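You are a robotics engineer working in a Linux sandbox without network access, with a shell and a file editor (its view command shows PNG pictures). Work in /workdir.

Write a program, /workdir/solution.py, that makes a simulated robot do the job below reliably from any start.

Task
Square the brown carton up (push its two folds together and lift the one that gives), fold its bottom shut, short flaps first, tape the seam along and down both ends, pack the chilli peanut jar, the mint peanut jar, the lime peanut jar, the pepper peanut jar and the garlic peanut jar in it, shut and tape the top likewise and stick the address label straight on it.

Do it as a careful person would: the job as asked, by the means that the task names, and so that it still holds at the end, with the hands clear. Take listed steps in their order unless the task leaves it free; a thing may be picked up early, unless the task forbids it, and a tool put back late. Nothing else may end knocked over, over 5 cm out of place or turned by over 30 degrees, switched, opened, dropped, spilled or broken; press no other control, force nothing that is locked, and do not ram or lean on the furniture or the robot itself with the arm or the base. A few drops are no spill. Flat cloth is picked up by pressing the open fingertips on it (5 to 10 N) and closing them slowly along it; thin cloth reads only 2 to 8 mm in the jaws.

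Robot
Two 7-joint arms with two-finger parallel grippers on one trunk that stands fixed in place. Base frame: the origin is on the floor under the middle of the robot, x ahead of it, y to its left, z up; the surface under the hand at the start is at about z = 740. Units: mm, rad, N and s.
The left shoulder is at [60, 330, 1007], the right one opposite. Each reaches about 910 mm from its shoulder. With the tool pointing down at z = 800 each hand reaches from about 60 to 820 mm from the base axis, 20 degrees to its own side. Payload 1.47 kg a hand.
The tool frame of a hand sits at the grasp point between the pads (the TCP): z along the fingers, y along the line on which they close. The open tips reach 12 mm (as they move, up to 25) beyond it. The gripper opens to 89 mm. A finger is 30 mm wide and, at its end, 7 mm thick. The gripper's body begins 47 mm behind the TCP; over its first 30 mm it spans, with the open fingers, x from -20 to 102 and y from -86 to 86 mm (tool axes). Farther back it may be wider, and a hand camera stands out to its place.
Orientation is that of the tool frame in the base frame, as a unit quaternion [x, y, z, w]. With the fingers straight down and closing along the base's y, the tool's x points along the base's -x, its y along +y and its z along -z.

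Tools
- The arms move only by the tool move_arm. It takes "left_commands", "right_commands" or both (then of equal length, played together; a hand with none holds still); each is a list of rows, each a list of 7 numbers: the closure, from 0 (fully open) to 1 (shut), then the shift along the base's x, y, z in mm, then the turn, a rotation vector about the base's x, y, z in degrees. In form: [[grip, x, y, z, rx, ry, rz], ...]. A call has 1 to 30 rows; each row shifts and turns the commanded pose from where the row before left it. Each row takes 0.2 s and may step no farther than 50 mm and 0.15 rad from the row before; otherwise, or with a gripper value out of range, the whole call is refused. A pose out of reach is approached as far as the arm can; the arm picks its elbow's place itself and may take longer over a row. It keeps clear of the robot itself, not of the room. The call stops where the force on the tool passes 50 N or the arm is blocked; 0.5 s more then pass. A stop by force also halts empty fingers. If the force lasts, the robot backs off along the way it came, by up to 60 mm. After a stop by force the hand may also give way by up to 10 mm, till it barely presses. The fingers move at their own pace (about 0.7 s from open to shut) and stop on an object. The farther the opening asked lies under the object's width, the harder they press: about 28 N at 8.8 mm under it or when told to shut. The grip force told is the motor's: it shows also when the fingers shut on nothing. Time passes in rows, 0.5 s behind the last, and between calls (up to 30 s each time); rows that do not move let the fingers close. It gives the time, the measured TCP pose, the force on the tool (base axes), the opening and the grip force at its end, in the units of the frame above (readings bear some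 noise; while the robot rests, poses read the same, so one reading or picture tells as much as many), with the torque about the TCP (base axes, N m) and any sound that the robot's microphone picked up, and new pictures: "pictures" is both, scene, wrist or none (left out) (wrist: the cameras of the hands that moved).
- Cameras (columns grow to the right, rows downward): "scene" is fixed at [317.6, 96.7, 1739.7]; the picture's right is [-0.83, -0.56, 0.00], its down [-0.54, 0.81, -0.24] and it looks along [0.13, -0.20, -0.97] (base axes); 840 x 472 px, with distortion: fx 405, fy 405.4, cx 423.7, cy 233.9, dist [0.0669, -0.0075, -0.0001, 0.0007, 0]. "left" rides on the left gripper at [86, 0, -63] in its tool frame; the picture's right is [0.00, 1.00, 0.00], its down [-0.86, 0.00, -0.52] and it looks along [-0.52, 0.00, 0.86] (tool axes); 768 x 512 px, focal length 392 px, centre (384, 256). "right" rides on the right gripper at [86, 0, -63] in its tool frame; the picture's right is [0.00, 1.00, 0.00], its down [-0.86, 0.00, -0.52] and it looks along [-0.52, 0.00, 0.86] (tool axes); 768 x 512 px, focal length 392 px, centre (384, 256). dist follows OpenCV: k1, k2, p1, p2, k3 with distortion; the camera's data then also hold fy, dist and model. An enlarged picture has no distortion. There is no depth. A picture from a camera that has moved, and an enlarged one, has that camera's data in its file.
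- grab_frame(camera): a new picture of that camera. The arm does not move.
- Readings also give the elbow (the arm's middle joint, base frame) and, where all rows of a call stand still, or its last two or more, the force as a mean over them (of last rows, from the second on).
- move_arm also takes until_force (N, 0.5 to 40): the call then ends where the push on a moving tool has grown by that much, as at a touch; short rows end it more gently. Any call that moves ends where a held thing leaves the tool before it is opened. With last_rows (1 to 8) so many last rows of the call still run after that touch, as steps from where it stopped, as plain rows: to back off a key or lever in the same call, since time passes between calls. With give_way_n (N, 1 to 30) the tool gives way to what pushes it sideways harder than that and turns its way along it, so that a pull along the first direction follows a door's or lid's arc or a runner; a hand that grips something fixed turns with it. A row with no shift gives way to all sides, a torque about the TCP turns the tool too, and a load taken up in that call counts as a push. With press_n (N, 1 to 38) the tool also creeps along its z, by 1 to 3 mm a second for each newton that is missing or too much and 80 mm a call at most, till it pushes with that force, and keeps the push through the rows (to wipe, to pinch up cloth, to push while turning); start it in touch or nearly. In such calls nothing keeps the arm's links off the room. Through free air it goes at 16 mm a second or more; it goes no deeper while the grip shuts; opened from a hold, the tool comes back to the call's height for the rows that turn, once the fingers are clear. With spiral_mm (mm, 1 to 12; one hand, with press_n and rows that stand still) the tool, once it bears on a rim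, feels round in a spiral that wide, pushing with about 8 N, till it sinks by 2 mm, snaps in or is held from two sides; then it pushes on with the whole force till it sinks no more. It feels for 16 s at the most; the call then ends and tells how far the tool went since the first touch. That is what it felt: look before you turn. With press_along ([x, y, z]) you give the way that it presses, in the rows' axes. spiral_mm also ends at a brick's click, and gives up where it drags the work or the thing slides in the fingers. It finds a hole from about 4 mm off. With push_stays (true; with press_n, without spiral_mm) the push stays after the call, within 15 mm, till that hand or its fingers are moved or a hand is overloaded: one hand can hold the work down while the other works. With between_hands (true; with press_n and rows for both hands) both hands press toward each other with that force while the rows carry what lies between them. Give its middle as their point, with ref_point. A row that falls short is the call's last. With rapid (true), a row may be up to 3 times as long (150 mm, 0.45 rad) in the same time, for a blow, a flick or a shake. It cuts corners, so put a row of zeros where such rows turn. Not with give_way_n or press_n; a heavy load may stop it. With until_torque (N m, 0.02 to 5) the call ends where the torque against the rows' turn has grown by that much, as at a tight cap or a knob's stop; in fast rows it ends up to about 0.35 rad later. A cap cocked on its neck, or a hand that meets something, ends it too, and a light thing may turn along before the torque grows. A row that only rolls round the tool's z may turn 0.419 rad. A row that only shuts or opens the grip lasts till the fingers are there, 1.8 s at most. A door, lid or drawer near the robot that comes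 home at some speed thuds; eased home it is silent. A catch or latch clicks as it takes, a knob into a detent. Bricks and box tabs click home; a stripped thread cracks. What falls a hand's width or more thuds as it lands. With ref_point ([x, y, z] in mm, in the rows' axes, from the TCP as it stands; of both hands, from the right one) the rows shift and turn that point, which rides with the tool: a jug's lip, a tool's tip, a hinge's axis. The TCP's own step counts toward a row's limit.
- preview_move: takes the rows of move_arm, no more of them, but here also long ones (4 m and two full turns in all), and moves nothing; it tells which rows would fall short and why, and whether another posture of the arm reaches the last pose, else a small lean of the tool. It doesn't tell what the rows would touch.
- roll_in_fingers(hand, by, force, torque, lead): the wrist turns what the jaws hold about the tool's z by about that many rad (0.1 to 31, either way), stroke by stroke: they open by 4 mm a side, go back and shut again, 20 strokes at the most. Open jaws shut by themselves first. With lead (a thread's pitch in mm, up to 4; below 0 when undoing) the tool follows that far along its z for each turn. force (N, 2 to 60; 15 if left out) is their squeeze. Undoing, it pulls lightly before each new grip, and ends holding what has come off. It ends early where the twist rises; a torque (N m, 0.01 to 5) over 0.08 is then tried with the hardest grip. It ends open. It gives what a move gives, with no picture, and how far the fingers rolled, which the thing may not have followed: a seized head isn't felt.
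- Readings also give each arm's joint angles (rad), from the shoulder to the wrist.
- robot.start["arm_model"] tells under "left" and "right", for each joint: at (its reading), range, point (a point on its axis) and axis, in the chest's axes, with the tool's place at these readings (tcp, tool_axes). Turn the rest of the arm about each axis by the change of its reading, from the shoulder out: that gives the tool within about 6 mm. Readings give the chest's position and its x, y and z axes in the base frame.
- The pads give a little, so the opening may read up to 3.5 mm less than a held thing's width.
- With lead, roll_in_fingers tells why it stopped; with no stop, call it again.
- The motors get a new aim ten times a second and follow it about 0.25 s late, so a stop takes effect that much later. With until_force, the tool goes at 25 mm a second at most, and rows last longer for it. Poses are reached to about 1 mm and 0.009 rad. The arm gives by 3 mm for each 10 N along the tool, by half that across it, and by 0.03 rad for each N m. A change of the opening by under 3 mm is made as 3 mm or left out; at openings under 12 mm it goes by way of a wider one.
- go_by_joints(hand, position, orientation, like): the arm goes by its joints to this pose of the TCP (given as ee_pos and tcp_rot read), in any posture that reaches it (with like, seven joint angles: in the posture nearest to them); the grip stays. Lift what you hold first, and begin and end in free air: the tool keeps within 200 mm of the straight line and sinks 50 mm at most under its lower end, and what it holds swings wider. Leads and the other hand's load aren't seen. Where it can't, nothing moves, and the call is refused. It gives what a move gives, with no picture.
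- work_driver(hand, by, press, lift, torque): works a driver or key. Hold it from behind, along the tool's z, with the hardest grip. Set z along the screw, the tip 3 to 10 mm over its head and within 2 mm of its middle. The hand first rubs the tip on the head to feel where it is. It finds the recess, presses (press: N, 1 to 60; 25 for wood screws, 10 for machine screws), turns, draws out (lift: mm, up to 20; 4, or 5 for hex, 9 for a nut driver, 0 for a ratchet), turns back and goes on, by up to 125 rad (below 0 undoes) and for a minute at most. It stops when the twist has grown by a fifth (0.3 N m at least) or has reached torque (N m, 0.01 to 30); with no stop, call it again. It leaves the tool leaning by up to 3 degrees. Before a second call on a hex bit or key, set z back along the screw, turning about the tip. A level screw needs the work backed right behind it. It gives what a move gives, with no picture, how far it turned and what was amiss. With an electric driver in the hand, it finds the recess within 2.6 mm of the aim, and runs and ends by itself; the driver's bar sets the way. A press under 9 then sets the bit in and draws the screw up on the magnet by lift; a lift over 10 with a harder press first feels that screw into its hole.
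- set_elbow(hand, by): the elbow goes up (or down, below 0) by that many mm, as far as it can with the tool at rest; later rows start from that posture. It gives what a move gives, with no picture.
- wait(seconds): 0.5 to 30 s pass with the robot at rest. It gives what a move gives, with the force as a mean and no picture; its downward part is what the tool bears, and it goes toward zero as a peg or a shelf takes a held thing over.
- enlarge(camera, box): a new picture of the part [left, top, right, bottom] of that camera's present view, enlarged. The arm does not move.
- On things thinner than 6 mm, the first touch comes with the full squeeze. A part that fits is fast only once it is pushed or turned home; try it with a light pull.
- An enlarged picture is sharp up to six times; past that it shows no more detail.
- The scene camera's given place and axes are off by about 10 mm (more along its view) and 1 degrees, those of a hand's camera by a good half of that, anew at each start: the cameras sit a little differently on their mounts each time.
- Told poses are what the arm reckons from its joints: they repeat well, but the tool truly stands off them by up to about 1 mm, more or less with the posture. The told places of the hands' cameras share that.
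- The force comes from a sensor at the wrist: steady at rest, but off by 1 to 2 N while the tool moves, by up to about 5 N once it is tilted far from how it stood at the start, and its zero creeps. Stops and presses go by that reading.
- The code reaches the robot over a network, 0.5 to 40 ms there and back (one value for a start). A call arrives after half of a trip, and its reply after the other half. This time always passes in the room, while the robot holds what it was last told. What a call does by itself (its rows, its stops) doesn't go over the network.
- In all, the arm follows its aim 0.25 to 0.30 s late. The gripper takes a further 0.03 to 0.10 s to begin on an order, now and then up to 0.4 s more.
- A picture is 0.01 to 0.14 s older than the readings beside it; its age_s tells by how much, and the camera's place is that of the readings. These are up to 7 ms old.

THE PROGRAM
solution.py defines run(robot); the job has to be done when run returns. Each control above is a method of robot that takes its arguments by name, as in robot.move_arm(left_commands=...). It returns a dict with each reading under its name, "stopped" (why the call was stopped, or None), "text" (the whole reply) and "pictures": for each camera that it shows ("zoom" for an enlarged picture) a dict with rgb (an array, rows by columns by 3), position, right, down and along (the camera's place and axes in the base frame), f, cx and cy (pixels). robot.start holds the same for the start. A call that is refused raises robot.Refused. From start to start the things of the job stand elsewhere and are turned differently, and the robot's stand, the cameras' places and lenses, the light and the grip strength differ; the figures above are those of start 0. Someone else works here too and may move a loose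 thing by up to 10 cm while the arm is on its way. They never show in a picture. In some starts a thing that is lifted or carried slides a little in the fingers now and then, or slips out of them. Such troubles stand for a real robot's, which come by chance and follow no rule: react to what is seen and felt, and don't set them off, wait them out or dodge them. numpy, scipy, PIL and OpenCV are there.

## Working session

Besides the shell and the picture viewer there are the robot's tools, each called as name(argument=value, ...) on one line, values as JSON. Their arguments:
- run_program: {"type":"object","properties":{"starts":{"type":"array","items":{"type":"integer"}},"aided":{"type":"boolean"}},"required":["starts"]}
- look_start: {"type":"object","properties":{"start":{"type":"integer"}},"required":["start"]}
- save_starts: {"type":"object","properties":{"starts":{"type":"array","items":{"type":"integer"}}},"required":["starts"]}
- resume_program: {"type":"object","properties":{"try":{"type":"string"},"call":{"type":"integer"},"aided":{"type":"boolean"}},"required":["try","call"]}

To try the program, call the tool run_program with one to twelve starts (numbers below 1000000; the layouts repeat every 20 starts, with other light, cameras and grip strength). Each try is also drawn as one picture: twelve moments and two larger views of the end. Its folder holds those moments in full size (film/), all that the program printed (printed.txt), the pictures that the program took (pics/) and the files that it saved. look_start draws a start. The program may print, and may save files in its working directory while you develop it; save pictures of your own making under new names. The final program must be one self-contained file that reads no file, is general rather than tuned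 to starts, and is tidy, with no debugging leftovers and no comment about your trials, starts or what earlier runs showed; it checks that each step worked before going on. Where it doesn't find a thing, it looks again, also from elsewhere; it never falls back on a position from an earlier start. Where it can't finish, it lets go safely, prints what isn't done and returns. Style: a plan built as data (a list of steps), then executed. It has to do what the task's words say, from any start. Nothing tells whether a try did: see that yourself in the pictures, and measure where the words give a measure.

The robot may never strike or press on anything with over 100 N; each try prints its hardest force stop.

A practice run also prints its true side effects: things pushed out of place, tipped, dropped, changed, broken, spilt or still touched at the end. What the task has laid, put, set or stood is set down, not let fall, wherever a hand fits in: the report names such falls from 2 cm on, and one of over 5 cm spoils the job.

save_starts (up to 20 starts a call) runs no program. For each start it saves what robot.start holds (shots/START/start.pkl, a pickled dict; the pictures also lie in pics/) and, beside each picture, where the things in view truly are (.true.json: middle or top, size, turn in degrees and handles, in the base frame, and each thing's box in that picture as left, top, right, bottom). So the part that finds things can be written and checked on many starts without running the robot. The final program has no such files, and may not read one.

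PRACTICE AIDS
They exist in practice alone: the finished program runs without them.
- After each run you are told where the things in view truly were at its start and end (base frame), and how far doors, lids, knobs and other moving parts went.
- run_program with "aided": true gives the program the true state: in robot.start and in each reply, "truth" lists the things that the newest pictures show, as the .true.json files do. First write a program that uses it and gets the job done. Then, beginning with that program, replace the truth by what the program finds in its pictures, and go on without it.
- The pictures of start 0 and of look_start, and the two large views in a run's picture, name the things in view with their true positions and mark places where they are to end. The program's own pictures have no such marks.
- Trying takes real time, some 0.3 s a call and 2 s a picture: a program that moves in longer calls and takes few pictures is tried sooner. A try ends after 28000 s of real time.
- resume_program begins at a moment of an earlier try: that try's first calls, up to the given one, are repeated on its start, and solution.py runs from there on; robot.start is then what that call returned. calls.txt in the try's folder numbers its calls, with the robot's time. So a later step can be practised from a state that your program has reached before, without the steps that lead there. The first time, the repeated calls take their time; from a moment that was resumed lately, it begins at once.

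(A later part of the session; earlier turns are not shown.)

```bash
cd /workdir; cat my/p1_eyes.py; cat my/p3_plan.py
```

```text
# ---------------------------------------------------------------- seeing

# Each colour as margins that are all positive for it; from log red/green, log blue/green and log brightness.
COLOURS = {
    'brown': lambda r, b, light: [(r - b - 0.21) / 0.15, (r + 0.08) / 0.1, (0.67 - r) / 0.1],
    'red': lambda r, b, light: [(r - 0.42) / 0.15, (b + 0.35) / 0.12, (0.33 - b) / 0.15],
    'green': lambda r, b, light: [(-0.42 - r - b) / 0.15, (-0.13 - r) / 0.1, (-0.07 - b) / 0.1],
    'yellow': lambda r, b, light: [(-0.82 - b) / 0.25, (0.33 - r) / 0.07],
    'purple': lambda r, b, light: [(r - 0.19) / 0.12, (b - 0.33) / 0.15],
    'dark': lambda r, b, light: [(-0.4 - light) / 0.3, (0.2 - np.hypot(r, b)) / 0.08],
    'grey': lambda r, b, light: [(0.25 - light) / 0.2, (0.22 - np.hypot(r, b)) / 0.08],
    'white': lambda r, b, light: [(light - 0.05) / 0.2, (0.22 - np.hypot(r, b)) / 0.08],
    'cream': lambda r, b, light: [(light - 0.35) / 0.15, (0.36 - np.hypot(r, b)) / 0.08],
}


class View:
    """A picture of a hand's camera, corrected for the camera's offset on its mount and for its colour cast."""

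    def __init__(self, picture, mount, cast=0):
        axes = np.stack([picture[k] for k in ('right', 'down', 'along')], 1)
        self.rgb, self.f, self.middle = picture['rgb'], picture['f'], V(picture['cx'], picture['cy']) - 0.5
        self.place = picture['position'] + axes @ mount[:3]
        self.axes = axes @ Rotation.from_rotvec(mount[3:], degrees=True).as_matrix()
        self.logs, self.maps = np.log(cv2.GaussianBlur(self.rgb.astype(np.float32), (0, 0), 0.8) + 6) - np.float32(cast), {}

    def rays(self, pixels):
        rays = np.c_[(pixels - self.middle) / self.f, np.ones(len(pixels))] @ self.axes.T
        return rays / np.linalg.norm(rays, axis=1, keepdims=True)

    def pixels(self, points):
        """Where the points appear that lie ahead of the camera."""
        seen = (points - self.place) @ self.axes
        seen = seen[seen[:, 2] > 20]
        return self.middle + self.f * seen[:, :2] / seen[:, 2:]

    def plan(self, image, corner, size):
        """A level square of an image as seen from above, a pixel for each mm."""
        lens = V((self.f, 0, self.middle[0]), (0, self.f, self.middle[1]), (0, 0, 1))
        warp = lens @ self.axes.T @ np.c_[np.eye(3, 2), corner - self.place]
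        return cv2.warpPerspective(image, warp, (size, size), flags=cv2.WARP_INVERSE_MAP | cv2.INTER_LINEAR,
                                   borderMode=cv2.BORDER_REPLICATE)

    def trace(self, image, guess, reach):
        """The level line near a frame's x axis along which an image is brightest, as a frame, and the mean there."""
        line = np.linspace(-100, 100, 60)[:, None] * V(1, 0, 0)

        def mean(frame):
            return map_coordinates(image, self.pixels(frame.origin + line @ frame.R.T).T[::-1], order=1).mean()

        best = max((Frame(guess.point(0, v, 0), guess.yaw + yaw) for v in np.arange(-reach, reach, 0.5)
                    for yaw in np.arange(-7, 7, 0.25)), key=mean)
        return best, mean(best)

    def likeness(self, colour):
        """For each pixel: 1 where it has the colour (or one of several), -1 where it has not."""
        if colour not in COLOURS:
            return np.max([self.likeness(one) for one in colour], 0)
        if colour not in self.maps:
            r, g, b = self.logs.transpose(2, 0, 1)
            like = np.clip(np.min(COLOURS[colour](r - g, b - g, g - np.median(g)), 0), -1, 1)
            if colour == 'dark':    # leave out thin lines, and the fingers, which reach in from the lower edge
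                like = cv2.morphologyEx(like, cv2.MORPH_OPEN, np.ones((7, 7)))
                blobs = cv2.connectedComponents((like > 0).astype(np.uint8))[1]
                like[np.isin(blobs, blobs[-1]) & (blobs > 0)] = -1
            self.maps[colour] = like
        return self.maps[colour]

    def sums(self, colour, blur):
        """The likeness summed along the rows; with a blur, only its steps count."""
        if (colour, blur) not in self.maps:
            like = self.likeness(colour)
            steps = like - cv2.GaussianBlur(like, (0, 0), blur) if blur else like
            self.maps[colour, blur] = np.pad(np.cumsum(steps, 1), ((0, 0), (1, 0)))
        return self.maps[colour, blur]

    def cover(self, points, colour, blur=0):
        """The likeness summed over the outline of a convex body, and the outline's area in the picture."""
        pixels, (rows, columns) = self.pixels(points), self.rgb.shape[:2]
        if len(pixels) < 3:
            return np.zeros(2)
        hull = pixels[cv2.convexHull(pixels.astype(np.float32), returnPoints=False)[:, 0]]
        hull = np.roll(hull, -hull[:, 1].argmin(), 0)
        top, lowest = hull[0, 1], hull[:, 1].argmax()
        y = np.arange(max(0, round(top)), min(rows, round(hull[lowest, 1]) + 1))
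        share = np.minimum(y + 0.5, hull[lowest, 1]) - np.maximum(y - 0.5, top)
        sums, ends = self.sums(colour, blur), []
        for side in (hull[:lowest + 1], np.vstack([hull[:1], hull[:lowest - 1:-1]])):
            x = np.clip(np.interp(y, side[:, 1], side[:, 0]) + 0.5, 0, columns - 1e-3)
            k = x.astype(int)
            ends.append(np.stack([sums[y, k] + (x - k) * (sums[y, k + 1] - sums[y, k]), x]))
        return (ends[0] - ends[1]) @ share


CAMERA, CAMERA_TILT = V(86, 0, -63), 31                # in the tool's axes
OPEN_TIPS = V((15, -49.4, 12.2), (15, 49.4, 12.2))     # the edges of the open fingertips that face the camera


def fingers(pictures):
    """The pixels of each open finger: the fingers are what stays dark in all pictures."""
    grey = np.max([p['rgb'].mean(2) for p in pictures], 0)
    blobs = cv2.connectedComponents((grey < 1.6 * np.percentile(grey[-100:], 10)).astype(np.uint8))[1]
    return [blobs == np.bincount(side[side > 0]).argmax() for side in np.split(blobs[-1], 2)]


def tip_of(finger):
    rows, columns = np.nonzero(finger)
    top = np.sort(rows)[10]
    return V(columns[rows == top + 1].mean(), top - 0.5)


def colour_cast(pictures):
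    """How far the colour of the grey fingers is from grey."""
    grey = np.any(fingers(pictures), 0)
    logs = np.log(np.mean([p['rgb'][grey] for p in pictures], (0, 1)) + 6)
    return logs - logs[1]


def calibrate(pictures, hand):
    """A camera's offset on its mount (mm, degrees), from pictures of which the last was taken at the pose given.

    With the right offset the rays to matched features meet, and the fingertips appear where they are.
    """
    sift = cv2.SIFT_create(1500, contrastThreshold=0.02)
    features = [sift.detectAndCompute(cv2.cvtColor(p['rgb'], cv2.COLOR_RGB2GRAY), None) for p in pictures]
    pairs = []
    for i, j in combinations(range(len(pictures)), 2):
        (spots, marks), (other_spots, other_marks) = features[i], features[j]
        matches = np.array([(spots[a.queryIdx].pt, other_spots[a.trainIdx].pt)
                            for a, b in cv2.BFMatcher().knnMatch(marks, other_marks, k=2)
                            if a.distance < 0.7 * b.distance]).reshape(-1, 2, 2) - 0.25
        pairs.append((i, j, matches[np.linalg.norm(matches[:, 0] - matches[:, 1], axis=1) > 8]))
    seen_tips = V(*map(tip_of, fingers(pictures)))

    def misses(mount):
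        views, found = [View(p, mount) for p in pictures], [mount / (6, 6, 6, 0.6, 0.6, 0.6) * 0.3]
        found.append(np.tile((views[-1].pixels(hand.p + OPEN_TIPS @ hand.R.T) - seen_tips).ravel(), 25) / 2)
        for i, j, matches in pairs:
            base = unit(views[j].place - views[i].place)
            a, b = views[i].rays(matches[:, 0]), views[j].rays(matches[:, 1])
            spread = np.hypot(np.linalg.norm(np.cross(base, a), axis=1), np.linalg.norm(np.cross(base, b), axis=1))
            found.append(views[i].f * np.cross(a, b) @ base / spread)
        return np.concatenate(found)

    mount = np.zeros(6)
    for scale in (30, 8, 2, 0.7):
        mount = least_squares(misses, mount, loss='cauchy', f_scale=scale, x_scale=(6, 6, 6, 0.6, 0.6, 0.6)).x
    print('   mount', np.round(mount, 2).tolist(), int((np.abs(misses(mount)) < 1).sum()), np.round(misses(mount)[6:10] * 2, 1))  #dev
    return mount


def box(x, y, z, n=2):
    """Points on the edges of a box."""
    points = np.stack(np.meshgrid(*[np.linspace(*span, n) for span in (x, y)], z), -1).reshape(-1, 3)
    return points[np.isin(points[:, 0], x) | np.isin(points[:, 1], y)]


def drum(x, y, radius, z):
    return V(*[(x + radius * cos(a), y + radius * sin(a), h) for a in range(0, 360, 15) for h in z])


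class Shape(namedtuple('Shape', 'name parts grain')):
    """A thing made of convex parts (colour, points); grain is the step of a search for it, in mm."""

    least_fit = 0.25

    def locate(self, views, guess, reach, swing):
        """Searches round a guess, by reach (mm) and swing (degrees). Returns the best frame and its fit, up to 1."""
        radius = max(np.hypot(*points.T[:2]).max() for _, points in self.parts)
        per_mm = np.degrees(1 / radius) if swing else 0

        def frame(x):
            return Frame(guess.origin + (x[0], x[1], 0), guess.yaw + x[2] * per_mm)

        def covers(x, blur):
            f = frame(x)
            return V(*[sum(view.cover(f.origin + points @ f.R.T, colour, blur) for view in views)
                       for colour, points in self.parts])

        def steps(span):
            return np.linspace(-span, span, 2 * int(np.ceil(span / self.grain)) + 1)

        grid = product(steps(reach), steps(reach), steps(swing / per_mm if swing else 0))
        x = V(*max(grid, key=lambda x: covers(x, 50)[:, 0].sum()))
        for blur, size in ((20, self.grain / 2), (5, 1.5)):
            x = minimize(lambda x: -covers(x, blur)[:, 0].sum(), x, method='Nelder-Mead',
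                         options=dict(initial_simplex=x + size * np.eye(4, 3), xatol=0.1, fatol=np.inf)).x
        likeness, area = covers(x, 0).T
        return frame(x), (likeness / (area + 50)).min()


class Disc(namedtuple('Disc', 'name colour radius height')):
    """A thing known by its round, level top."""

    least_fit = 0.4

    def locate(self, views, guess, reach, swing):
        """Searches a plan view for a ring of edges round the colour. Returns the best frame and its fit, up to 1."""
        y, x = np.mgrid[-30:31, -30:31]
        ring = np.exp(-(np.hypot(x, y) - self.radius) ** 2 / 1.5)
        ring = ring * np.exp(2j * np.arctan2(y, x)) / ring.sum()
        inside = np.hypot(x, y) < self.radius - 3
        corner, size = guess.origin + (-reach - 30, -reach - 30, self.height), int(2 * reach + 61)
        fits = []
        for view in views:
            plan = view.plan(view.logs, corner, size)
            slope = cv2.Sobel(plan, -1, 1, 0) + 1j * cv2.Sobel(plan, -1, 0, 1)
            edges = (slope ** 2).sum(2) / ((np.abs(slope) ** 2).sum(2) + 0.15)
            roundness = cv2.filter2D(edges.real, -1, ring.real) + cv2.filter2D(edges.imag, -1, ring.imag)
            colour = cv2.filter2D(view.plan(view.likeness(self.colour), corner, size), -1, inside / inside.sum())
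            fits.append(roundness * np.clip(colour + 0.4, 0, 1))
        fit = np.mean(np.sort(fits, 0)[-2:], 0)[30:-30, 30:-30]
        row, column = np.unravel_index(fit.argmax(), fit.shape)
        return Frame(guess.origin + (column - reach, row - reach, 0), guess.yaw), fit.max()


def nodded(pose, target):
    """The pose, turned about the line on which the fingers close so that its camera looks toward the target."""
    x, _, z = (target - pose.p) @ pose.R - CAMERA
    return pose._replace(R=pose.R @ ry(np.clip(np.degrees(np.arctan2(x, z)) + CAMERA_TILT, -40, 40)))


class Job:
    """The robot, and what is known of the things."""

    def __init__(self, robot):
        self.robot, self.arms = robot, Arms(robot)
        self.mounts, self.casts, self.jars = {}, {}, {}
        self.carton = self.gun = self.gun_home = self.label = None
        self.skew = 0    # how the left hand is turned against the label

    def look(self, *hands):
        return [View(self.robot.grab_frame(camera=h)['pictures'][h], self.mounts[h], self.casts[h]) for h in hands]

    def find(self, shape, guess, *hands, reach=110, swing=20):
        """Looks for a thing round where it was last; if it is not seen, looks again from other places."""
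        home = {h: self.arms.aim[h] for h in hands}
        for shift in (None, (0, 0, 70), (-50, 0, 120), (50, 0, 120)):
            if shift:
                with suppress(OutOfReach):
                    self.arms.go(**{h: [nodded(pose.shifted(V(*shift)), guess.origin)] for h, pose in home.items()}, rest=1)
            frame, fit = shape.locate(self.look(*hands), guess, reach, swing)
            if fit > shape.least_fit:
                return frame
        raise Unseen('the %s is not to be seen' % shape.name)

    def close_in(self, shape, frame, ways, eyes=None, **search):
        """Takes the hands up to a thing, until it is still seen where they went. ways(frame) gives their poses."""
        for _ in range(5):
            track = ways(frame)
            self.arms.go(**track, step=30, rest=1)
            self.arms.tare(*track)
            aimed, frame = frame, self.find(shape, frame, *(eyes or track), **search)
            if np.linalg.norm(frame.origin - aimed.origin) < 7 and abs(frame.yaw - aimed.yaw) < 4:
                return frame
        raise Failed('the %s does not stay in one place' % shape.name)
# ---------------------------------------------------------------- the plan

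Step = namedtuple('Step', 'goal action arguments tries', defaults=((), 1))


def shut_and_tape(side, leg):
    """The steps that shut one side; the tape reaches down each end by the leg."""
    return [Step('square the carton for shutting its ' + side, carry_carton, (WORK,)),
            Step('fold its %s shut' % side, fold_flaps),
            Step('take the tape gun', take_gun, tries=3),
            Step('tape its ' + side, tape_seam, (leg,)),
            Step('put the tape gun back', put_gun_back)]


PLAN = [
    Step('find the things', survey),
    Step('open the flat carton', open_carton, tries=3),
    Step('stand it bottom up', stand_carton),
    *shut_and_tape('bottom', 50),
    Step('turn it over', turn_over),
    Step('draw it near the jars', carry_carton, (PACK,)),
    Step('make room for packing', clear_for_packing),
    *[Step('pack the %s peanut jar' % name, pack_jar, (name,), tries=3) for name in SLOTS],
    *shut_and_tape('top', 38),
    Step('peel the address label off its feeder', take_label, tries=3),
    Step('stick it on the carton', stick_label),
    Step('rub it down', rub_label),
]


def perform(job, step):
    for left in range(step.tries, 0, -1):
        try:
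            return step.action(job, *step.arguments)
        except Missed as trouble:
            if left == 1:
                raise
            print('Trying again: %s.' % trouble)


def let_go(job):
    """Sets down what the hands hold, opens them and lifts them clear."""
    arms = job.arms

    def set_down():
        if arms.holds['right'] == GUN.name:
            arms.rise('right', job.carton.origin[2] + 230)
            return put_gun_back(job)
        busy = [h for h in HANDS if arms.holds[h]]
        if busy:
            arms.go(**{h: [arms.aim[h].shifted((TABLE + 30 - arms.aim[h].p[2]) * UP)] for h in busy}, step=5, until_force=4)

    def open_fingers():
        for h in HANDS:
            arms.release(h, arms.opening(h) + 12)

    def lift():
        arms.go(**{h: [arms.aim[h].shifted(V(0, s * 15, 0)), arms.aim[h].shifted(V(0, s * 15, 120))]
                   for h, s in zip(HANDS, (1, -1))}, step=10, until_force=8)

    for action in (set_down, open_fingers, lift):
        with suppress(Failed, job.robot.Refused):
            action()


def run(robot):
    job = Job(robot)
    for k, step in enumerate(PLAN):
        try:
            perform(job, step)
        except (Failed, robot.Refused) as trouble:
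            print('Stopped: %s.' % trouble)
            let_go(job)
            print('Not done: %s.' % '; '.join(later.goal for later in PLAN[k:]))
            return
    print('The carton is packed, taped and labelled.')
```

```bash
cd /workdir; cat my/p2_a.py
```

```text
# ---------------------------------------------------------------- the carton

TABLE, BOARD = 740.0, 750.0
TABLE_EDGE, SIDE_WALL = 295.0, 495.0
JAR_RADIUS, LID_RADIUS, JAR_HEIGHT = 26.0, 23.3, 76.0
LONG, SHORT = 117.0, 96.5      # from the carton's middle to the hinges of its short and long flaps
FLAP = 97.0
BOTTOM_UP, UPRIGHT = TABLE + 193.5, TABLE + 98.0   # height of the upper hinges
FOLD_A, FOLD_C = 115.0, -305.0  # the outer folds of the flat carton, from the middle of its lower long wall
WORK = Frame((510, -148, 0), -42)   # where both hands and the tape gun can get at the carton
PACK = Frame((435, -140, 0), -70)   # where the left hand reaches both it and the jars

POSTURES = {
    'left looking': (0.15, -0.4, 0.3, 2.08, 0.12, 1.45, -2.55),
    'right looking': (0.4, -0.25, 0.1, 1.92, 0.02, 1.56, -2.55),
    'lift fold': (0.54, 0.27, 0.2, 1.77, -0.21, 1.21, 0.49),
    'push fold': (0.17, -0.19, -0.3, 2.35, -0.4, 0.91, 1.13),
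    'left at flap': (0.2, 0.3, 0.7, 1.6, 0.2, 1.2, -1.5),
    'right at flap': (0.05, 0.0, 0.1, 1.9, 0.08, 1.2, -0.7),
    'right folding': (0.04, 0.17, 0.12, 1.8, 0.08, 1.1, 2.4),
    'left at end': (0.7, -0.28, 0.3, 2.4, -1.4, 0.6, -0.5),
    'left at lying end': (0.4, 0.0, 0.5, 2.4, -2.3, 0.5, 0.0),
    'right at lying end': (-0.3, 0.3, 0.0, 2.1, 0.6, 1.2, -1.3),
    'right at end': (-0.3, 0.75, 0.11, 1.43, 0.8, 1.53, -1.58),
    'over jars': (0.15, -0.1, 0.45, 1.92, 0.05, 1.3, 0.05),
    'with label': (0.55, 0.45, 0.2, 2.2, 0.8, -0.75, 1.2),
    'at feeder': (0.4, 0.45, 0.0, 1.55, 0.4, 0.9, 2.0),
    'over label': (0.2, 0.05, 0.05, 1.9, 0.0, 1.2, 0.95),
    'over gun': (-0.3, -0.3, -0.25, 2.45, 0.2, 0.65, 2.4),
}

FLAT_CARTON = Shape('flat carton', [('brown', box((-146, 146), (-306, 114), (1, 8)))], 20)
GUN_ROLL = (130, 27)     # the middle of the tape roll, from the gun's handle
GUN = Shape('tape gun', [('red', box((-57.5, 69), (-10, 10), (-13, 13.5))), ('red', drum(*GUN_ROLL, 37, (26,)))], 14)
LABEL = Shape('address label', [('white', box((-57.5, 57.5), (-46, 46), (0,)))], 12)
LIDS = {name: Disc(name + ' jar', colour, LID_RADIUS, JAR_HEIGHT) for name, colour in
        dict(chilli='red', mint='green', lime='yellow', pepper='grey', garlic='purple').items()}
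SURVEY = [  # for each hand: its place, its turn about the vertical and its lean
    (((390, 160, 1080), 5, 0), ((400, -150, 1080), -5, 8)),
    (((480, 180, 1060), 15, 25), ((520, -260, 1040), -15, -5)),
    (((560, 60, 1060), 50, 5), ((560, -380, 1060), -45, 22)),
    (((620, 130, 1040), 95, 28), ((600, -330, 1050), -70, 0)),
    (((620, 110, 1060), 140, 5), ((620, -400, 1060), -120, 22)),
]


def standing(carton, top):
    """The squared carton, from the table up to a height over its upper hinges."""
    return Shape('carton', [('brown', box((-LONG - 2, LONG + 2), (-SHORT - 2, SHORT + 2), (TABLE - carton.origin[2], top), 5))], 20)


def survey(job):
    """Looks over the table from several sides, which calibrates the cameras, and finds the things."""
    arms, shots = job.arms, []
    stations = [{h: Pose(V(*p), rz(yaw) @ ry(lean) @ DOWN, JAWS) for h, (p, yaw, lean) in zip(HANDS, pair)} for pair in SURVEY]
    for h in HANDS:
        arms.swing(h, stations[0][h], POSTURES[h + ' looking'])
    for poses in stations:
        arms.go(**{h: [pose] for h, pose in poses.items()}, rest=2, pictures='wrist')
        shots.append(arms.reply['pictures'])
    views = {}
    for h in HANDS:
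        pictures = [shot[h] for shot in shots]
        job.mounts[h] = calibrate(pictures, Pose(arms.place(h), arms.axes(h), JAWS))
        job.casts[h] = colour_cast(pictures)
        views[h] = [View(p, job.mounts[h], job.casts[h]) for p in pictures]

    def spot(shape, hand, middle, reach, swing):
        frame, fit = shape.locate(views[hand][:4], Frame(middle, 0), reach, swing)
        return frame if fit > shape.least_fit else job.find(shape, Frame(middle, 0), hand, reach=reach, swing=swing)

    job.carton = spot(FLAT_CARTON, 'right', (480, -140, TABLE), 100, 40)
    job.gun = spot(GUN, 'right', (410, -540, TABLE + 29), 90, 30)
    job.label = spot(LABEL, 'left', (690, 100, TABLE + 75), 80, 40)
    job.jars = {name: spot(lid, 'left', (460, 130, BOARD), 160, 0) for name, lid in LIDS.items()}


def jars_moved(job):
    """Notes where the jars stand that are in view. Returns whether one of them is not where it was."""
    views, before = job.look('left'), dict(job.jars)
    for name, foot in before.items():
        seen, fit = LIDS[name].locate(views, foot, 110, 0)
        if fit > Disc.least_fit:
            job.jars[name] = seen
    return any(np.linalg.norm(job.jars[name].origin - foot.origin) > 7 for name, foot in before.items())


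def gaps_to_jars(job, points, but=None):
    """How near the points come to each standing jar."""
    offsets = [points - foot.origin for name, foot in job.jars.items() if name != but]
    return [np.maximum(np.hypot(d[:, 0], d[:, 1]) - JAR_RADIUS, d[:, 2] - JAR_HEIGHT).min() for d in offsets]


def free_lane(job, flat, left):
    """How far from the middle of the folds to work, so that the left hand clears the jars and the right one the tape roll."""
    x, y, _ = flat.local(job.gun.point(*GUN_ROLL, 0))

    def merit(lane):
        gaps = gaps_to_jars(job, hand_outline(left.shifted(lane * flat.R[:, 0])))
        return min(*gaps, np.hypot(x - lane, y - FOLD_C + 41) - 66, 10) - 0.01 * abs(lane)

    return max(range(-30, 31, 5), key=merit)


def open_carton(job):
    """Pushes the two folds together, lifts the one that gives and bends the tube past square, so that it stays open."""
    arms, flat, lane = job.arms, job.carton, 0

    def pusher(y, z, lean, edge=-15):
        return flat.hand((lane, y, z), rx(lean - 90) @ ACROSS, part=(edge, 0, tips(0)))

    def lifter(y, z, lean=12):
        return flat.hand((lane, y, z), rx(lean) @ AHEAD, part=(0, 6.5, tips(0)))

    def fold_c(angle):
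        return FOLD_C + min(135, 220 * (1 - cos(angle)))

    def push(angle, squeeze):
        return pusher(fold_c(angle) - 1 + squeeze, np.interp(angle, [20, 40, 60, 90], [0.5, 4, 7, 14]),
                      np.interp(angle, [35, 60, 90], [72, 88, 120]))

    def lift(angle, squeeze):
        arm = 230 - squeeze
        return lifter(fold_c(angle) + 193 + arm * cos(angle), 3 + arm * sin(angle) - np.interp(angle, [0, 50, 70], [9, 7, 8]),
                      np.interp(angle, [50, 90], [12, 2]))

    def top(angle, dz):
        return pusher(fold_c(90) + 135 + 230 * cos(angle), 5 + 230 * sin(angle) + dz, 122, 15)

    def beside_folds(*heights):
        return dict(left=[lifter(FOLD_A + 5, z + 0.5, 15) for z in heights], right=[pusher(FOLD_C - 12, z, 72) for z in heights])

    def over_folds(frame):
        nonlocal flat
        job.carton = flat = frame
        return beside_folds(105)

    def back_out(angle, trouble):
        back = range(angle, 0, -10)
        arms.go(left=[lift(a, along) for a in back], right=[push(a, 0) for a in back], step=10)
        arms.go(**beside_folds(12, 105), step=15)
        raise Missed(trouble)

    arms.go(left=[arms.aim['left'].opened(0)], right=[arms.aim['right'].opened(0)])
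    arms.swing('left', lifter(FOLD_A + 14, 220), POSTURES['lift fold'])
    arms.swing('right', pusher(FOLD_C - 14, 220, 72), POSTURES['push fold'])
    job.carton = flat = job.close_in(FLAT_CARTON, flat, over_folds)
    jars_moved(job)
    lane = free_lane(job, flat, lifter(FOLD_A + 5, 2, 15))
    print('   lane', lane, np.round(gaps_to_jars(job, hand_outline(lifter(FOLD_A + 5, 2, 15))), 1))  #dev
    arms.go(**beside_folds(105, 45), step=20)
    arms.tare(*HANDS)
    if arms.go(**beside_folds(2), step=5, until_force=6):
        back_out(0, 'something is in the way of the fingers')
    along = 7
    for _ in range(4):
        arms.go(left=[lift(2, along)], right=[push(2, along)], step=4, rest=2)
        missing = 18 - arms.force('left') @ flat.R[:, 1]
        show(arms, 'squeeze %.1f' % along, K=flat)
        if abs(missing) < 2:
            break
        along += np.clip(0.5 * missing, -4, 4)
    if missing > 6 and not DRY:
        back_out(0, 'the folds are not between the fingers')
    squeeze = along
    for angle in range(10, 91, 10):
        squeeze = np.interp(angle, [10, 40], [squeeze, 3])
        arms.go(left=[lift(angle - 5, along), lift(angle, along)], right=[push(angle - 5, squeeze), push(angle, squeeze)],
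                step=10, rest=1)
        show(arms, 'lift %d' % angle, K=flat)
        felt = arms.force('left') @ flat.R @ V(0, cos(angle), sin(angle))
        if (angle <= 30 and felt < 2 or angle >= 40 and np.linalg.norm(arms.force('right')) > 20) and not DRY:
            back_out(angle, 'the fold does not rise')
        along += 0.5 * (np.interp(angle, [10, 30, 50, 70], [10, 5, 5, 6]) - felt)
    show(arms, 'along %.1f' % along, K=flat)

    aside = arms.aim['right'].shifted(flat.R @ V(0, -25, 15))
    arms.move('right', aside, aside.shifted(flat.R @ V(0, -25, 245)), top(90, 25), top(90, 12))
    arms.tare('right')
    if not arms.move('right', top(90, -12), step=4, until_force=3) and not DRY:
        raise Failed('the carton did not rise')
    dz = arms.place('right')[2] - top(90, 0).p[2] - 3
    if DRY: dz = -3  #dev
    arms.move('right', top(90, dz), rest=1)
    aside = arms.aim['left'].shifted(flat.R @ V(0, 30, 15))
    arms.move('left', aside, aside.shifted(flat.R @ V(0, 60, 0)))
    for angle in (100, 110, 120, 127, 115, 100, 91):
        arms.move('right', top(angle, dz), step=10, rest=1)
        dz += 0.25 * (arms.force('right')[2] - 5)
    job.carton = flat.shifted(0, fold_c(90) + 95, LONG + 1)


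Clasp = namedtuple('Clasp', 'droop left right')    # how far the hands point down, and where their cameras face


def clasp(hand, middle, roll, half, style):
    """A shut fingertip against one of two opposite walls; the walls face along the frame's y."""
    s, R = 1 if hand == 'left' else -1, getattr(style, hand)
    return middle.hand((0, s * half, 0), ry(roll) @ rx(s * (style.droop - 90)) @ R, part=(0, s * 6.5 * -R[1, 1], tips(0)))


def both_clasp(stations, half, style):
    return {h: [clasp(h, middle, roll, half, style) for middle, roll in stations] for h in HANDS}


def squeeze_walls(arms, middle, roll, half, style, force=7):
    """Closes both hands on two walls; returns the half distance at which they press with the force given."""
    arms.tare(*HANDS)
    for _ in range(6):
        arms.go(**both_clasp([(middle, roll)], half, style), step=4, rest=2)
        missing = force - (arms.force('left') - arms.force('right')) @ middle.R[:, 1] / 2
        show(arms, 'half %.1f' % half, K=middle)
        if abs(missing) < 1.2 or DRY:
            return half
        half -= np.clip(0.5 * missing, -3, 3)
    raise Failed('the carton is not between the hands')


def move_clasped(arms, middle, there, roll, turn, height, half, style):
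    """Clasps the carton, lifts its middle to a height, rolls it by the turn on its way, sets it down and lets go."""
    pressing = squeeze_walls(arms, middle, roll, half - 3, style)
    start, end = middle.at_height(height), there.at_height(height)
    way = [(start.toward(end, t), roll + turn * t) for t in (0, 0.5, 1)] + [(there.shifted(0, 0, 15), roll + turn)]
    arms.holds = dict.fromkeys(HANDS, 'carton')
    arms.go(**both_clasp(way, pressing, style), step=15, turn=4.5)
    arms.holds = dict.fromkeys(HANDS)
    arms.go(**both_clasp([(there, roll + turn)], pressing, style), step=5, rest=1)
    show(arms, 'down', K=there)
    arms.go(**both_clasp([(there, roll + turn)], half + 7, style), step=5)


def stand_carton(job):
    """Takes the lying tube between both hands, lays it straight ahead and stands it with its bottom flaps up."""
    arms, middle, style = job.arms, job.carton, Clasp(35, AHEAD, AHEAD)
    lying, upright = Frame((490, -175, middle.origin[2]), -3), Frame((490, -170, TABLE + 148), -18)
    arms.move('left', clasp('left', middle.shifted(0, 0, 60), 15, 130, style), clasp('left', middle, 15, 110, style))
    arms.move('left', clasp('left', middle, 15, SHORT + 2, style), step=4)
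    above = arms.aim['right'].shifted(30 * UP)
    arms.move('right', above, above.shifted(middle.R @ V(0, -200, 0)),
              clasp('right', middle.shifted(0, 0, 100), 15, 140, style), clasp('right', middle, 15, 112, style))
    move_clasped(arms, middle, lying, 15, 0, TABLE + 135, SHORT, style)
    arms.go(**both_clasp([(lying, -40)], SHORT + 7, style))
    move_clasped(arms, lying, upright, -40, 90, TABLE + 198, SHORT, style)
    arms.go(**both_clasp([(upright, 50)], 120, style), step=8)
    arms.go(**both_clasp([(upright.shifted(0, 0, 40), 10), (upright.shifted(0, 0, 190), -10)], 150, style))
    job.carton = upright.at_height(BOTTOM_UP)


def carry_carton(job, place):
    """Pinches both short flaps, which squares the carton, and takes it to the place given."""
    arms, shape = job.arms, standing(job.carton, FLAP)
    goal = place.at_height(job.carton.origin[2])

    def pinch(*stations):
        return {h: [frame.hand((u, 0, height), R, opening, part=(0, 0, 0)) for frame, height, opening in stations]
                for h, u, R in (('left', -LONG, rx(-22) @ ACROSS), ('right', LONG, rx(8) @ rz(180) @ ACROSS))}

    for h, (pose,) in pinch((job.carton, 190, 0)).items():
        arms.swing(h, pose, POSTURES[h + ' at flap'])
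    for _ in range(3):
        carton = job.close_in(shape, job.carton, lambda frame: pinch((frame, 170, 56)))
        arms.go(**pinch((carton, 130, 56), (carton, 76, 56)), step=20)
        arms.go(**pinch((carton, 76, 0)))
        show(arms, 'pinched', K=carton)
        if all(arms.opening(h) > 1.5 for h in HANDS) or DRY:
            arms.go(**pinch(*[(carton.toward(goal, t), 82, 0) for t in np.linspace(0, 1, 5)], (goal, 76, 0)), step=10, turn=3, rest=1)
            carton = goal
        show(arms, 'drawn', K=goal)
        arms.go(**pinch((carton, 76, 30)))
        arms.go(**pinch((carton, 130, 30), (carton, 170, 56)), rest=1)
        job.carton = job.find(shape, carton, *HANDS)
        if np.linalg.norm(job.carton.origin - goal.origin) < 14 and abs(job.carton.yaw - goal.yaw) < 6:
            return
    raise Failed('the carton is not at its place')


def on_flap(carton, hinge, inward, R, angle, radius, gap=0, shift=(0, 0, 0), opening=0):
    """The fingertips' end face on a flap that is folded in by the angle given, its middle that far from the hinge."""
    inward = V(*inward)
    along, normal = inward * sin(angle) + UP * cos(angle), UP * sin(angle) - inward * cos(angle)
    corner = min((R @ V(i * 15, j * 6.5, 0) for i in (1, -1) for j in (1, -1)), key=lambda p: p @ (normal - 0.05 * inward))
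    face = unit(np.cross(np.cross(along, normal), R[:, 2]))
    face *= np.sign(face @ (inward + UP))
    p = V(*hinge) + along * (radius + corner @ (face - along)) + normal * (2 + gap - corner @ normal) + V(*shift)
    return carton.hand(p, R, opening)


HOLD_U = -62


def fold_flaps(job):
    """Folds the short flaps, then the long ones. The left hand stays across the seam."""
    arms, carton = job.arms, job.carton

    def far_short(angle, gap=0, up=0, opening=0):
        R = rx(np.interp(angle, [52, 66, 85], [0, 14, 25])) @ ACROSS
        return on_flap(carton, (LONG, -14, 0), (-1, 0, 0), R, angle, 60, gap, (-0.76 * opening, 0, up), opening)

    def near_short(angle, gap=0, up=0):
        return on_flap(carton, (-LONG, 4, 0), (1, 0, 0), rx(-16) @ ry(-27) @ ACROSS, angle, 62, gap, (0, 0, up))

    def left_long(angle, gap=0, up=0, slide=0):
        R = rx(-35 * (1 - slide)) @ ry(-15 * slide) @ ACROSS
        return on_flap(carton, (HOLD_U - 10 * (1 - slide), SHORT, 3), (0, -1, 0), R, angle, 64, gap, (0, -32.5 * slide, up))

    def right_long(angle, gap=0, up=0):
        return on_flap(carton, (45, -SHORT, 3), (0, 1, 0), rx(25) @ ry(10) @ ACROSS, angle, 66, gap, (0, 0, up))

    arms.swing('right', far_short(0, 18, 100), POSTURES['right folding'])
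    arms.go(left=[near_short(0, 18, 65)], right=[far_short(0, 18, 65)])
    arms.go(left=[near_short(0, 15)], right=[far_short(0, 15)], step=20)
    arms.tare(*HANDS)
    for angles in (range(5, 46, 5), range(50, 91, 5)):
        arms.go(left=[near_short(a) for a in angles], right=[far_short(a) for a in angles], step=8, turn=4, rest=1)
        show(arms, 'short', K=carton)
    arms.go(left=[near_short(96)], right=[far_short(90, 2)] + [far_short(90, 3, 0, w) for w in range(12, 73, 10)]
            + [far_short(90, -3, 0, 72)], rest=1)
    show(arms, 'spread', K=carton)

    here = arms.aim['left']
    arms.move('left', here.shifted(carton.R @ V(-25, 10, 50)), here.shifted(carton.R @ V(-25, 40, 115)),
              left_long(0, 20, 60), left_long(0, 12))
    arms.move('left', *[left_long(a) for a in range(10, 81, 10)], step=8, rest=1)
    show(arms, 'left long', K=carton)
    here = arms.aim['right']
    arms.go(left=[left_long(80), left_long(80), left_long(90, -7)],
            right=[here.shifted(carton.R @ V(0, -20, 45)), here.shifted(carton.R @ V(0, -50, 130)),
                   right_long(0, 25, 60), right_long(0, 12)])
    arms.move('right', *[right_long(a) for a in range(10, 91, 10)], step=8, rest=1)
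    show(arms, 'right long', K=carton)
    arms.go(left=[left_long(90, 1, slide=t) for t in (0, 0.25, 0.5, 0.75, 1)] + [left_long(90, -7, slide=1)],
            right=[right_long(90, -5)], turn=5, rest=2)
    arms.press('left', -UP, 18)
    show(arms, 'held', K=carton)
    arms.move('right', right_long(90, 30), right_long(90, 30).shifted(carton.R @ V(30, -110, 110)))
    show(arms, 'right off', K=carton)
```

```bash
cd /workdir; cat my/topple.py; cat my/dev2.py; cat my/true_see.py; cat my/final.py; cat my/why.sh
```

```text
def topple(job, name, x, y, facing):
    arms = job.arms; lean = SLOTS[name][3]
    take_jar(job, name)
    swing_over(arms, (x, y, 0), facing, lean)
    arms.move('left', at_jar((x, y, BOARD), facing, lean + 58, height=130), at_jar((x, y, BOARD), facing, lean + 58, height=48), step=20)
    arms.release('left', 80); arms.shift('left', 120 * UP); arms.move('left', at_jar((x, y, BOARD), facing, 0, 70, height=200))
def shoot(job):
    for y in (120, 350):
        swing_over(job.arms, V(490, y - 60, 0), 90, 20)
        v, = job.look('left')
        if not DRY: pickle.dump(dict(views=[(cv2.imencode('.png', v.rgb)[1], v.f, v.middle, v.place, v.axes)], casts=[job.casts['left']], shape=('a', [], 1), guess=None, found=None, true=None, y=y, truth={n: LOG.truth[n] for n in LOG.seen}), open(f'lying_{LOG.n}.pkl', 'wb'))
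def data(robot, state, places):
    job = Job(robot, state=state)
    for k, (name, *place) in enumerate(places):
        topple(job, name, *place); del job.jars[name]
        if k in (0, 2, 4): shoot(job)
def drystand(robot, state, places):
    job = Job(robot, state=state)
    for x, y, yaw in places:
        sys.stdout.write(f'--- {x} {y} {yaw}\n')
        swing_over(job.arms, V(490, 60 if y < 240 else 290, 0), 90, 20)
        job.jars['lime'] = stand_jar_up(job, 'lime', Frame((x, y, 745), yaw)); take_jar(job, 'lime'); swing_over(job.arms, job.carton.origin, -70, -10)
import sys
import json, time as _time
np.set_printoptions(precision=1, suppress=True, linewidth=200)
KNOWN = ('time:', 'left_', 'right_', 'chest', 'left joints allow', 'right joints allow')
class Log:
    def __init__(s, robot):
        s._r = robot; s.n = 0; s.start = robot.start; s.Refused = robot.Refused; s.truth = {}
        s._take(robot.start)
        if 'arm_model' not in s.start: s.start = dict(s.start, arm_model=ARM_MODEL)
    def _take(s, r):
        s.seen = []
        for t in r.get('truth', []) or []:
            s.truth[t['name']] = t; s.seen.append(t['name'])
    def __getattr__(s, name):
        f = getattr(s._r, name)
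        def call(**kw):
            r = f(**kw); s.n += 1; s._take(r)
            with open('states.jsonl', 'a') as fh: fh.write(json.dumps({'n': s.n, 'call': name, **{k: v for k, v in r.items() if k not in ('pictures', 'text')}}) + '\n')
            extra = [l for l in r['text'].split('\n') if l and not l.startswith(KNOWN) and 'so far' not in l]
            if extra and name not in ('enlarge','grab_frame'): print(f'   [{s.n} {name}]', ' | '.join(extra).replace('; the commanded pose is now the measured one','').replace('the force on the tool changed by as much as was asked','touch').split('; the commanded')[0][:300])
            return r
        return call
    def carton(s):
        T = s.truth; c = T.get('brown carton') if 'brown carton' in s.seen else None
        o = f"   [{s.n}] carton {c['centre']} yaw {c['yaw']} tilt {c['tilt']} " if c else f'   [{s.n}] '
        c = T.get('brown carton inside') if 'brown carton inside' in s.seen else None
        if c: o += f"in {c['top']} "
        for n in sorted(s.seen, key=lambda n: n.split()[::-1]):
            t = T[n]
            if 'now' in t:
                w = n.split()[2:]
                o += ' ' + w[0][0].upper() + {'wall': 'w', 'top': 't', 'bottom': 'b'}[w[1]] + f"={t['now']:.0f}"
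        print(o.replace('.0',''))
_print = print
def print(*a, **k):
    with open('log.txt', 'a') as f: _print(*a, **k, file=f)
DRY = 'DRY' in globals()
def show(arms, tag='', hs=HANDS, K=None):
    R = np.eye(3) if K is None else K.R
    print(f'[{arms.robot.n}]', tag, *[f"{h[0]} p{arms.place(h) if K is None else K.local(arms.place(h))} F{arms.force(h)@R} w{arms.opening(h)}" for h in hs])
def peek(arms, cam='scene'):
    arms.robot.grab_frame(camera=cam); arms.robot.carton()
def joints(arms):
    print('   q', *[np.round(arms.reply[h + '_joint angles'], 2).tolist() for h in HANDS])
ARM_MODEL = {'left': {'at': [0.4105, -0.53023, 0.03246, 2.07851, 0.01588, 1.59296, -2.70317], 'range': [[-3.05433, 3.05433], [-2.02458, 2.05949], [-3.05433, 3.05433], [-0.05236, 3.15905], [-3.05433, 3.05433], [-1.65806, 3.10669], [-3.05433, 3.05433]], 'point': [[60.0, 330.0, 0.0], [60.0, 330.0, 0.0], [-75.9, 389.1, 252.8], [-35.0, 369.5, 279.3], [272.8, 223.6, 364.4], [272.8, 223.6, 364.4], [341.6, 191.3, 267.4]], 'axis': [[0.0, 0.0, -1.0], [0.3991, 0.9169, 0.0], [0.4637, -0.2018, -0.8627], [0.4246, 0.9052, 0.0164], [-0.905, 0.4249, -0.0223], [0.425, 0.9052, 0.0007], [-0.0004, -0.0005, 1.0]], 'slides': [False, False, False, False, False, False, False], 'tcp': [341.7, 191.4, 117.6], 'tool_axes': [[-1.0, 0.0004, -0.0004], [0.0004, 1.0, 0.0005], [0.0004, 0.0005, -1.0]]}, 'right': {'at': [0.78959, -0.27681, -0.13142, 2.03802, -0.03613, 1.37864, -2.47139], 'range': [[-3.05433, 3.05433], [-2.02458, 2.05949], [-3.05433, 3.05433], [-0.05236, 3.15905], [-3.05433, 3.05433], [-1.65806, 3.10669], [-3.05433, 3.05433]], 'point': [[60.0, -330.0, 0.0], [60.0, -330.0, 0.0], [3.6, -386.9, 281.8], [43.7, -356.2, 296.1], [320.6, -140.4, 306.6], [320.6, -140.4, 306.6], [380.1, -93.2, 209.6]], 'axis': [[0.0, 0.0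, 1.0], [-0.7101, 0.7041, 0.0], [-0.1925, -0.1941, 0.9619], [-0.6151, 0.7876, 0.0358], [0.7693, 0.6096, -0.1912], [-0.621, 0.7838, 0.0004], [-0.0004, 0.0002, -1.0]], 'slides': [False, False, False, False, False, False, False], 'tcp': [380.1, -93.2, 59.8], 'tool_axes': [[-1.0, 0.0003, 0.0004], [0.0003, 1.0, 0.0002], [-0.0004, 0.0002, -1.0]]}}
def snap(job, tag, K):
    if DRY: return
    job.robot.grab_frame(camera='right'); show(job.arms, tag, K=K); t = job.robot.truth['address label']; print('    ', K.local(t['centre']), round(t['yaw'] - K.yaw + 90, 1), {k: v for k, v in t.items() if k not in ('name','centre','size','yaw','box')})
import pickle
_Job = Job; _loc = {Shape: Shape.locate, Disc: Disc.locate}
LOG = None
def true_frame(name, guess):
    T = LOG.truth
    if DRY and not T:
        for c in ('scene', 'left', 'right'): T.update({t['name']: t for t in json.load(open(f'/workdir/shots/{TRY if TRY.isdigit() else TRY.split("start")[1]}/pics/000_{c}.true.json'))['things']})
    z = guess.origin[2]
    if name == 'flat carton': t = T['brown carton']; return Frame((*t['centre'][:2], z), t['yaw'] + 90)
    if name == 'tape gun':
        if DRY and 'red tape gun' not in T: return Frame((411, -552, 769), 0)
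        t = T['red tape gun']; return Frame(t['handles'][0], t['yaw'])
    if name == 'address label': t = T[name]; return Frame((*t['centre'][:2], z), guess.yaw + wrap(t['yaw'] + 90 - guess.yaw, 180))
    if name.startswith('fallen'): t = T[name[7:].replace('jar', 'peanut jar')]; print('      truly', {k: v for k, v in t.items() if k not in ('name', 'size', 'box')}); return Frame((*t['centre'][:2], z), guess.yaw)
    if name.endswith('jar'): t = T[name.replace('jar', 'peanut jar')]; return Frame(V(*t['centre']) - (0, 0, 38), guess.yaw)
    if name == 'carton' and not DRY:
        a, b = T['brown carton'], T['brown carton back wall']
        return Frame((*(V(*a['centre']) + b['centre'])[:2] / 2, z), guess.yaw + wrap(a['yaw'] - guess.yaw, 90))
def locate(shape, views, guess, reach, swing):
    try: true = true_frame(shape.name, guess)
    except KeyError: true = None
    if DRY: return (true if true and LOG.n < 9 else guess), 1
    t = _time.time(); frame, fit = _loc[type(shape)](shape, views, guess, reach, swing)
    print(f'[{LOG.n}] see {shape.name} {frame.origin} {frame.yaw:.1f} fit {fit:.2f} moved {np.linalg.norm(frame.origin - guess.origin):.0f}',
          f'err {true.local(frame.origin)} {frame.yaw - true.yaw:.1f}' if true else '', f'{_time.time() - t:.1f}s')
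    pickle.dump(dict(views=[(cv2.imencode('.png', v.rgb)[1], v.f, v.middle, v.place, v.axes) for v in views], casts=[np.log(cv2.GaussianBlur(v.rgb.astype(np.float32), (0, 0), 0.8) + 6)[0, 0] - v.logs[0, 0] for v in views], shape=tuple(shape), guess=(guess.origin, guess.yaw), reach=reach, swing=swing,
                     found=(frame.origin, frame.yaw), true=true and (true.origin, true.yaw)), open(f'see_{LOG.n:03d}_{shape.name.split()[0]}.pkl', 'wb'))
    return frame, fit
Shape.locate = Disc.locate = locate
if DRY:
    calibrate = lambda *a: np.zeros(6)
    colour_cast = lambda *a: np.zeros(3)
    find_seam = find_long_edges = lambda view, carton: carton
    class View:
        def __init__(s, *a): s.place = V(0, 0, 2000)
class Job(_Job):
    def __init__(s, robot, state=None):
        global LOG
        LOG = Log(robot); _Job.__init__(s, LOG); s.casts = {h: np.zeros(3) for h in HANDS}
        for h in HANDS:
            if s.arms.aim[h].opening < 30: s.arms.aim[h] = s.arms.aim[h].opened(0)
        if state:
            F = lambda v: Frame(v[1], v[2]) if isinstance(v, tuple) and v[0] == 'F' else {k: F(x) for k, x in v.items()} if isinstance(v, dict) else V(*v) if isinstance(v, list) else v
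            for k, v in state.items():
                if k == 'aim': s.arms.aim = {h: Pose(V(*p), np.array(R), o) for h, (p, R, o) in v.items()}
                elif k in ('zero', 'holds'): setattr(s.arms, k, F(v))
                else: setattr(s, k, F(v))
def dump(job):
    F = lambda v: ('F', v.origin.tolist(), float(v.yaw)) if isinstance(v, Frame) else {k: F(x) for k, x in v.items()} if isinstance(v, dict) else v.tolist() if isinstance(v, (np.ndarray, np.floating)) else v
    d = {k: F(v) for k, v in vars(job).items() if k not in ('robot', 'arms')}
    d.update(zero=F(job.arms.zero), holds=job.arms.holds, aim={h: (p.p.tolist(), p.R.tolist(), float(p.opening)) for h, p in job.arms.aim.items()})
    open(f'job_{LOG.n}.txt', 'w').write(repr(d))
def attempt(job, *steps):
    try:
        for f in steps:
            f, *a = f if isinstance(f, tuple) else (f,)
            f(job, *a); print('==', f.__name__, job.robot.n, 't', round(job.arms.reply['time'])); joints(job.arms); dump(job)
    except (Failed, job.robot.Refused) as e:
        print('FAILED', e); show(job.arms); joints(job.arms); peek(job.arms)
def camera_at(target, distance, yaw, pitch, opening=0):
    R = rz(yaw) @ ry(31.15 - pitch) @ DOWN
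    return Pose(V(*target) - R @ V(-0.517, 0, 0.856) * distance - R @ V(86, 0, -63), R, opening)
_perform = perform
def perform(job, step):
    try: _perform(job, step)
    except Exception as e:
        print('FAILED', step.goal, '|', e); show(job.arms); joints(job.arms)
        if not DRY:
            for c in ('left', 'right', 'scene'): job.robot.grab_frame(camera=c)
            job.robot.carton()
        raise
    print('==', PLAN.index(step), step.goal, job.robot.n, 't', round(job.arms.reply['time']), *[np.round(job.arms.reply[h + '_joint angles'], 2).tolist() for h in HANDS]); dump(job)
def resume(robot, state, first, last=99):
    job = Job(robot, state=state)
    try:
        for step in PLAN[first:last + 1]: perform(job, step)
    except (Failed, robot.Refused): pass
"""builds the final solution.py, without the development lines"""
import glob,re
parts=[open(f).read().strip('\n') for f in sorted(glob.glob('/workdir/my/p[0-3]_*.py'))]
s='\n\n\n'.join(parts)+'\n'
s=''.join(l for l in s.splitlines(True) if not l.rstrip().endswith('#dev') and not re.match(r'\s*(show|snap|joints|peek)\(',l))
s=s.replace(' and not DRY','').replace(' or DRY','')
assert 'DRY' not in s
compile(s,'solution.py','exec'); open('/workdir/solution.py','w').write(s); print(len(s.splitlines()),'lines')
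#!/bin/bash
# usage: my/why.sh RUN [n] : troubles and ends of all the starts of a run
for d in /workdir/runs/$1_start*; do echo "--- $(basename $d)"; grep -E "Trying|refused|leant|thud|passed its|blocked|FAILED|Stopped|out of reach" $d/log.txt | cut -c1-190; done
```

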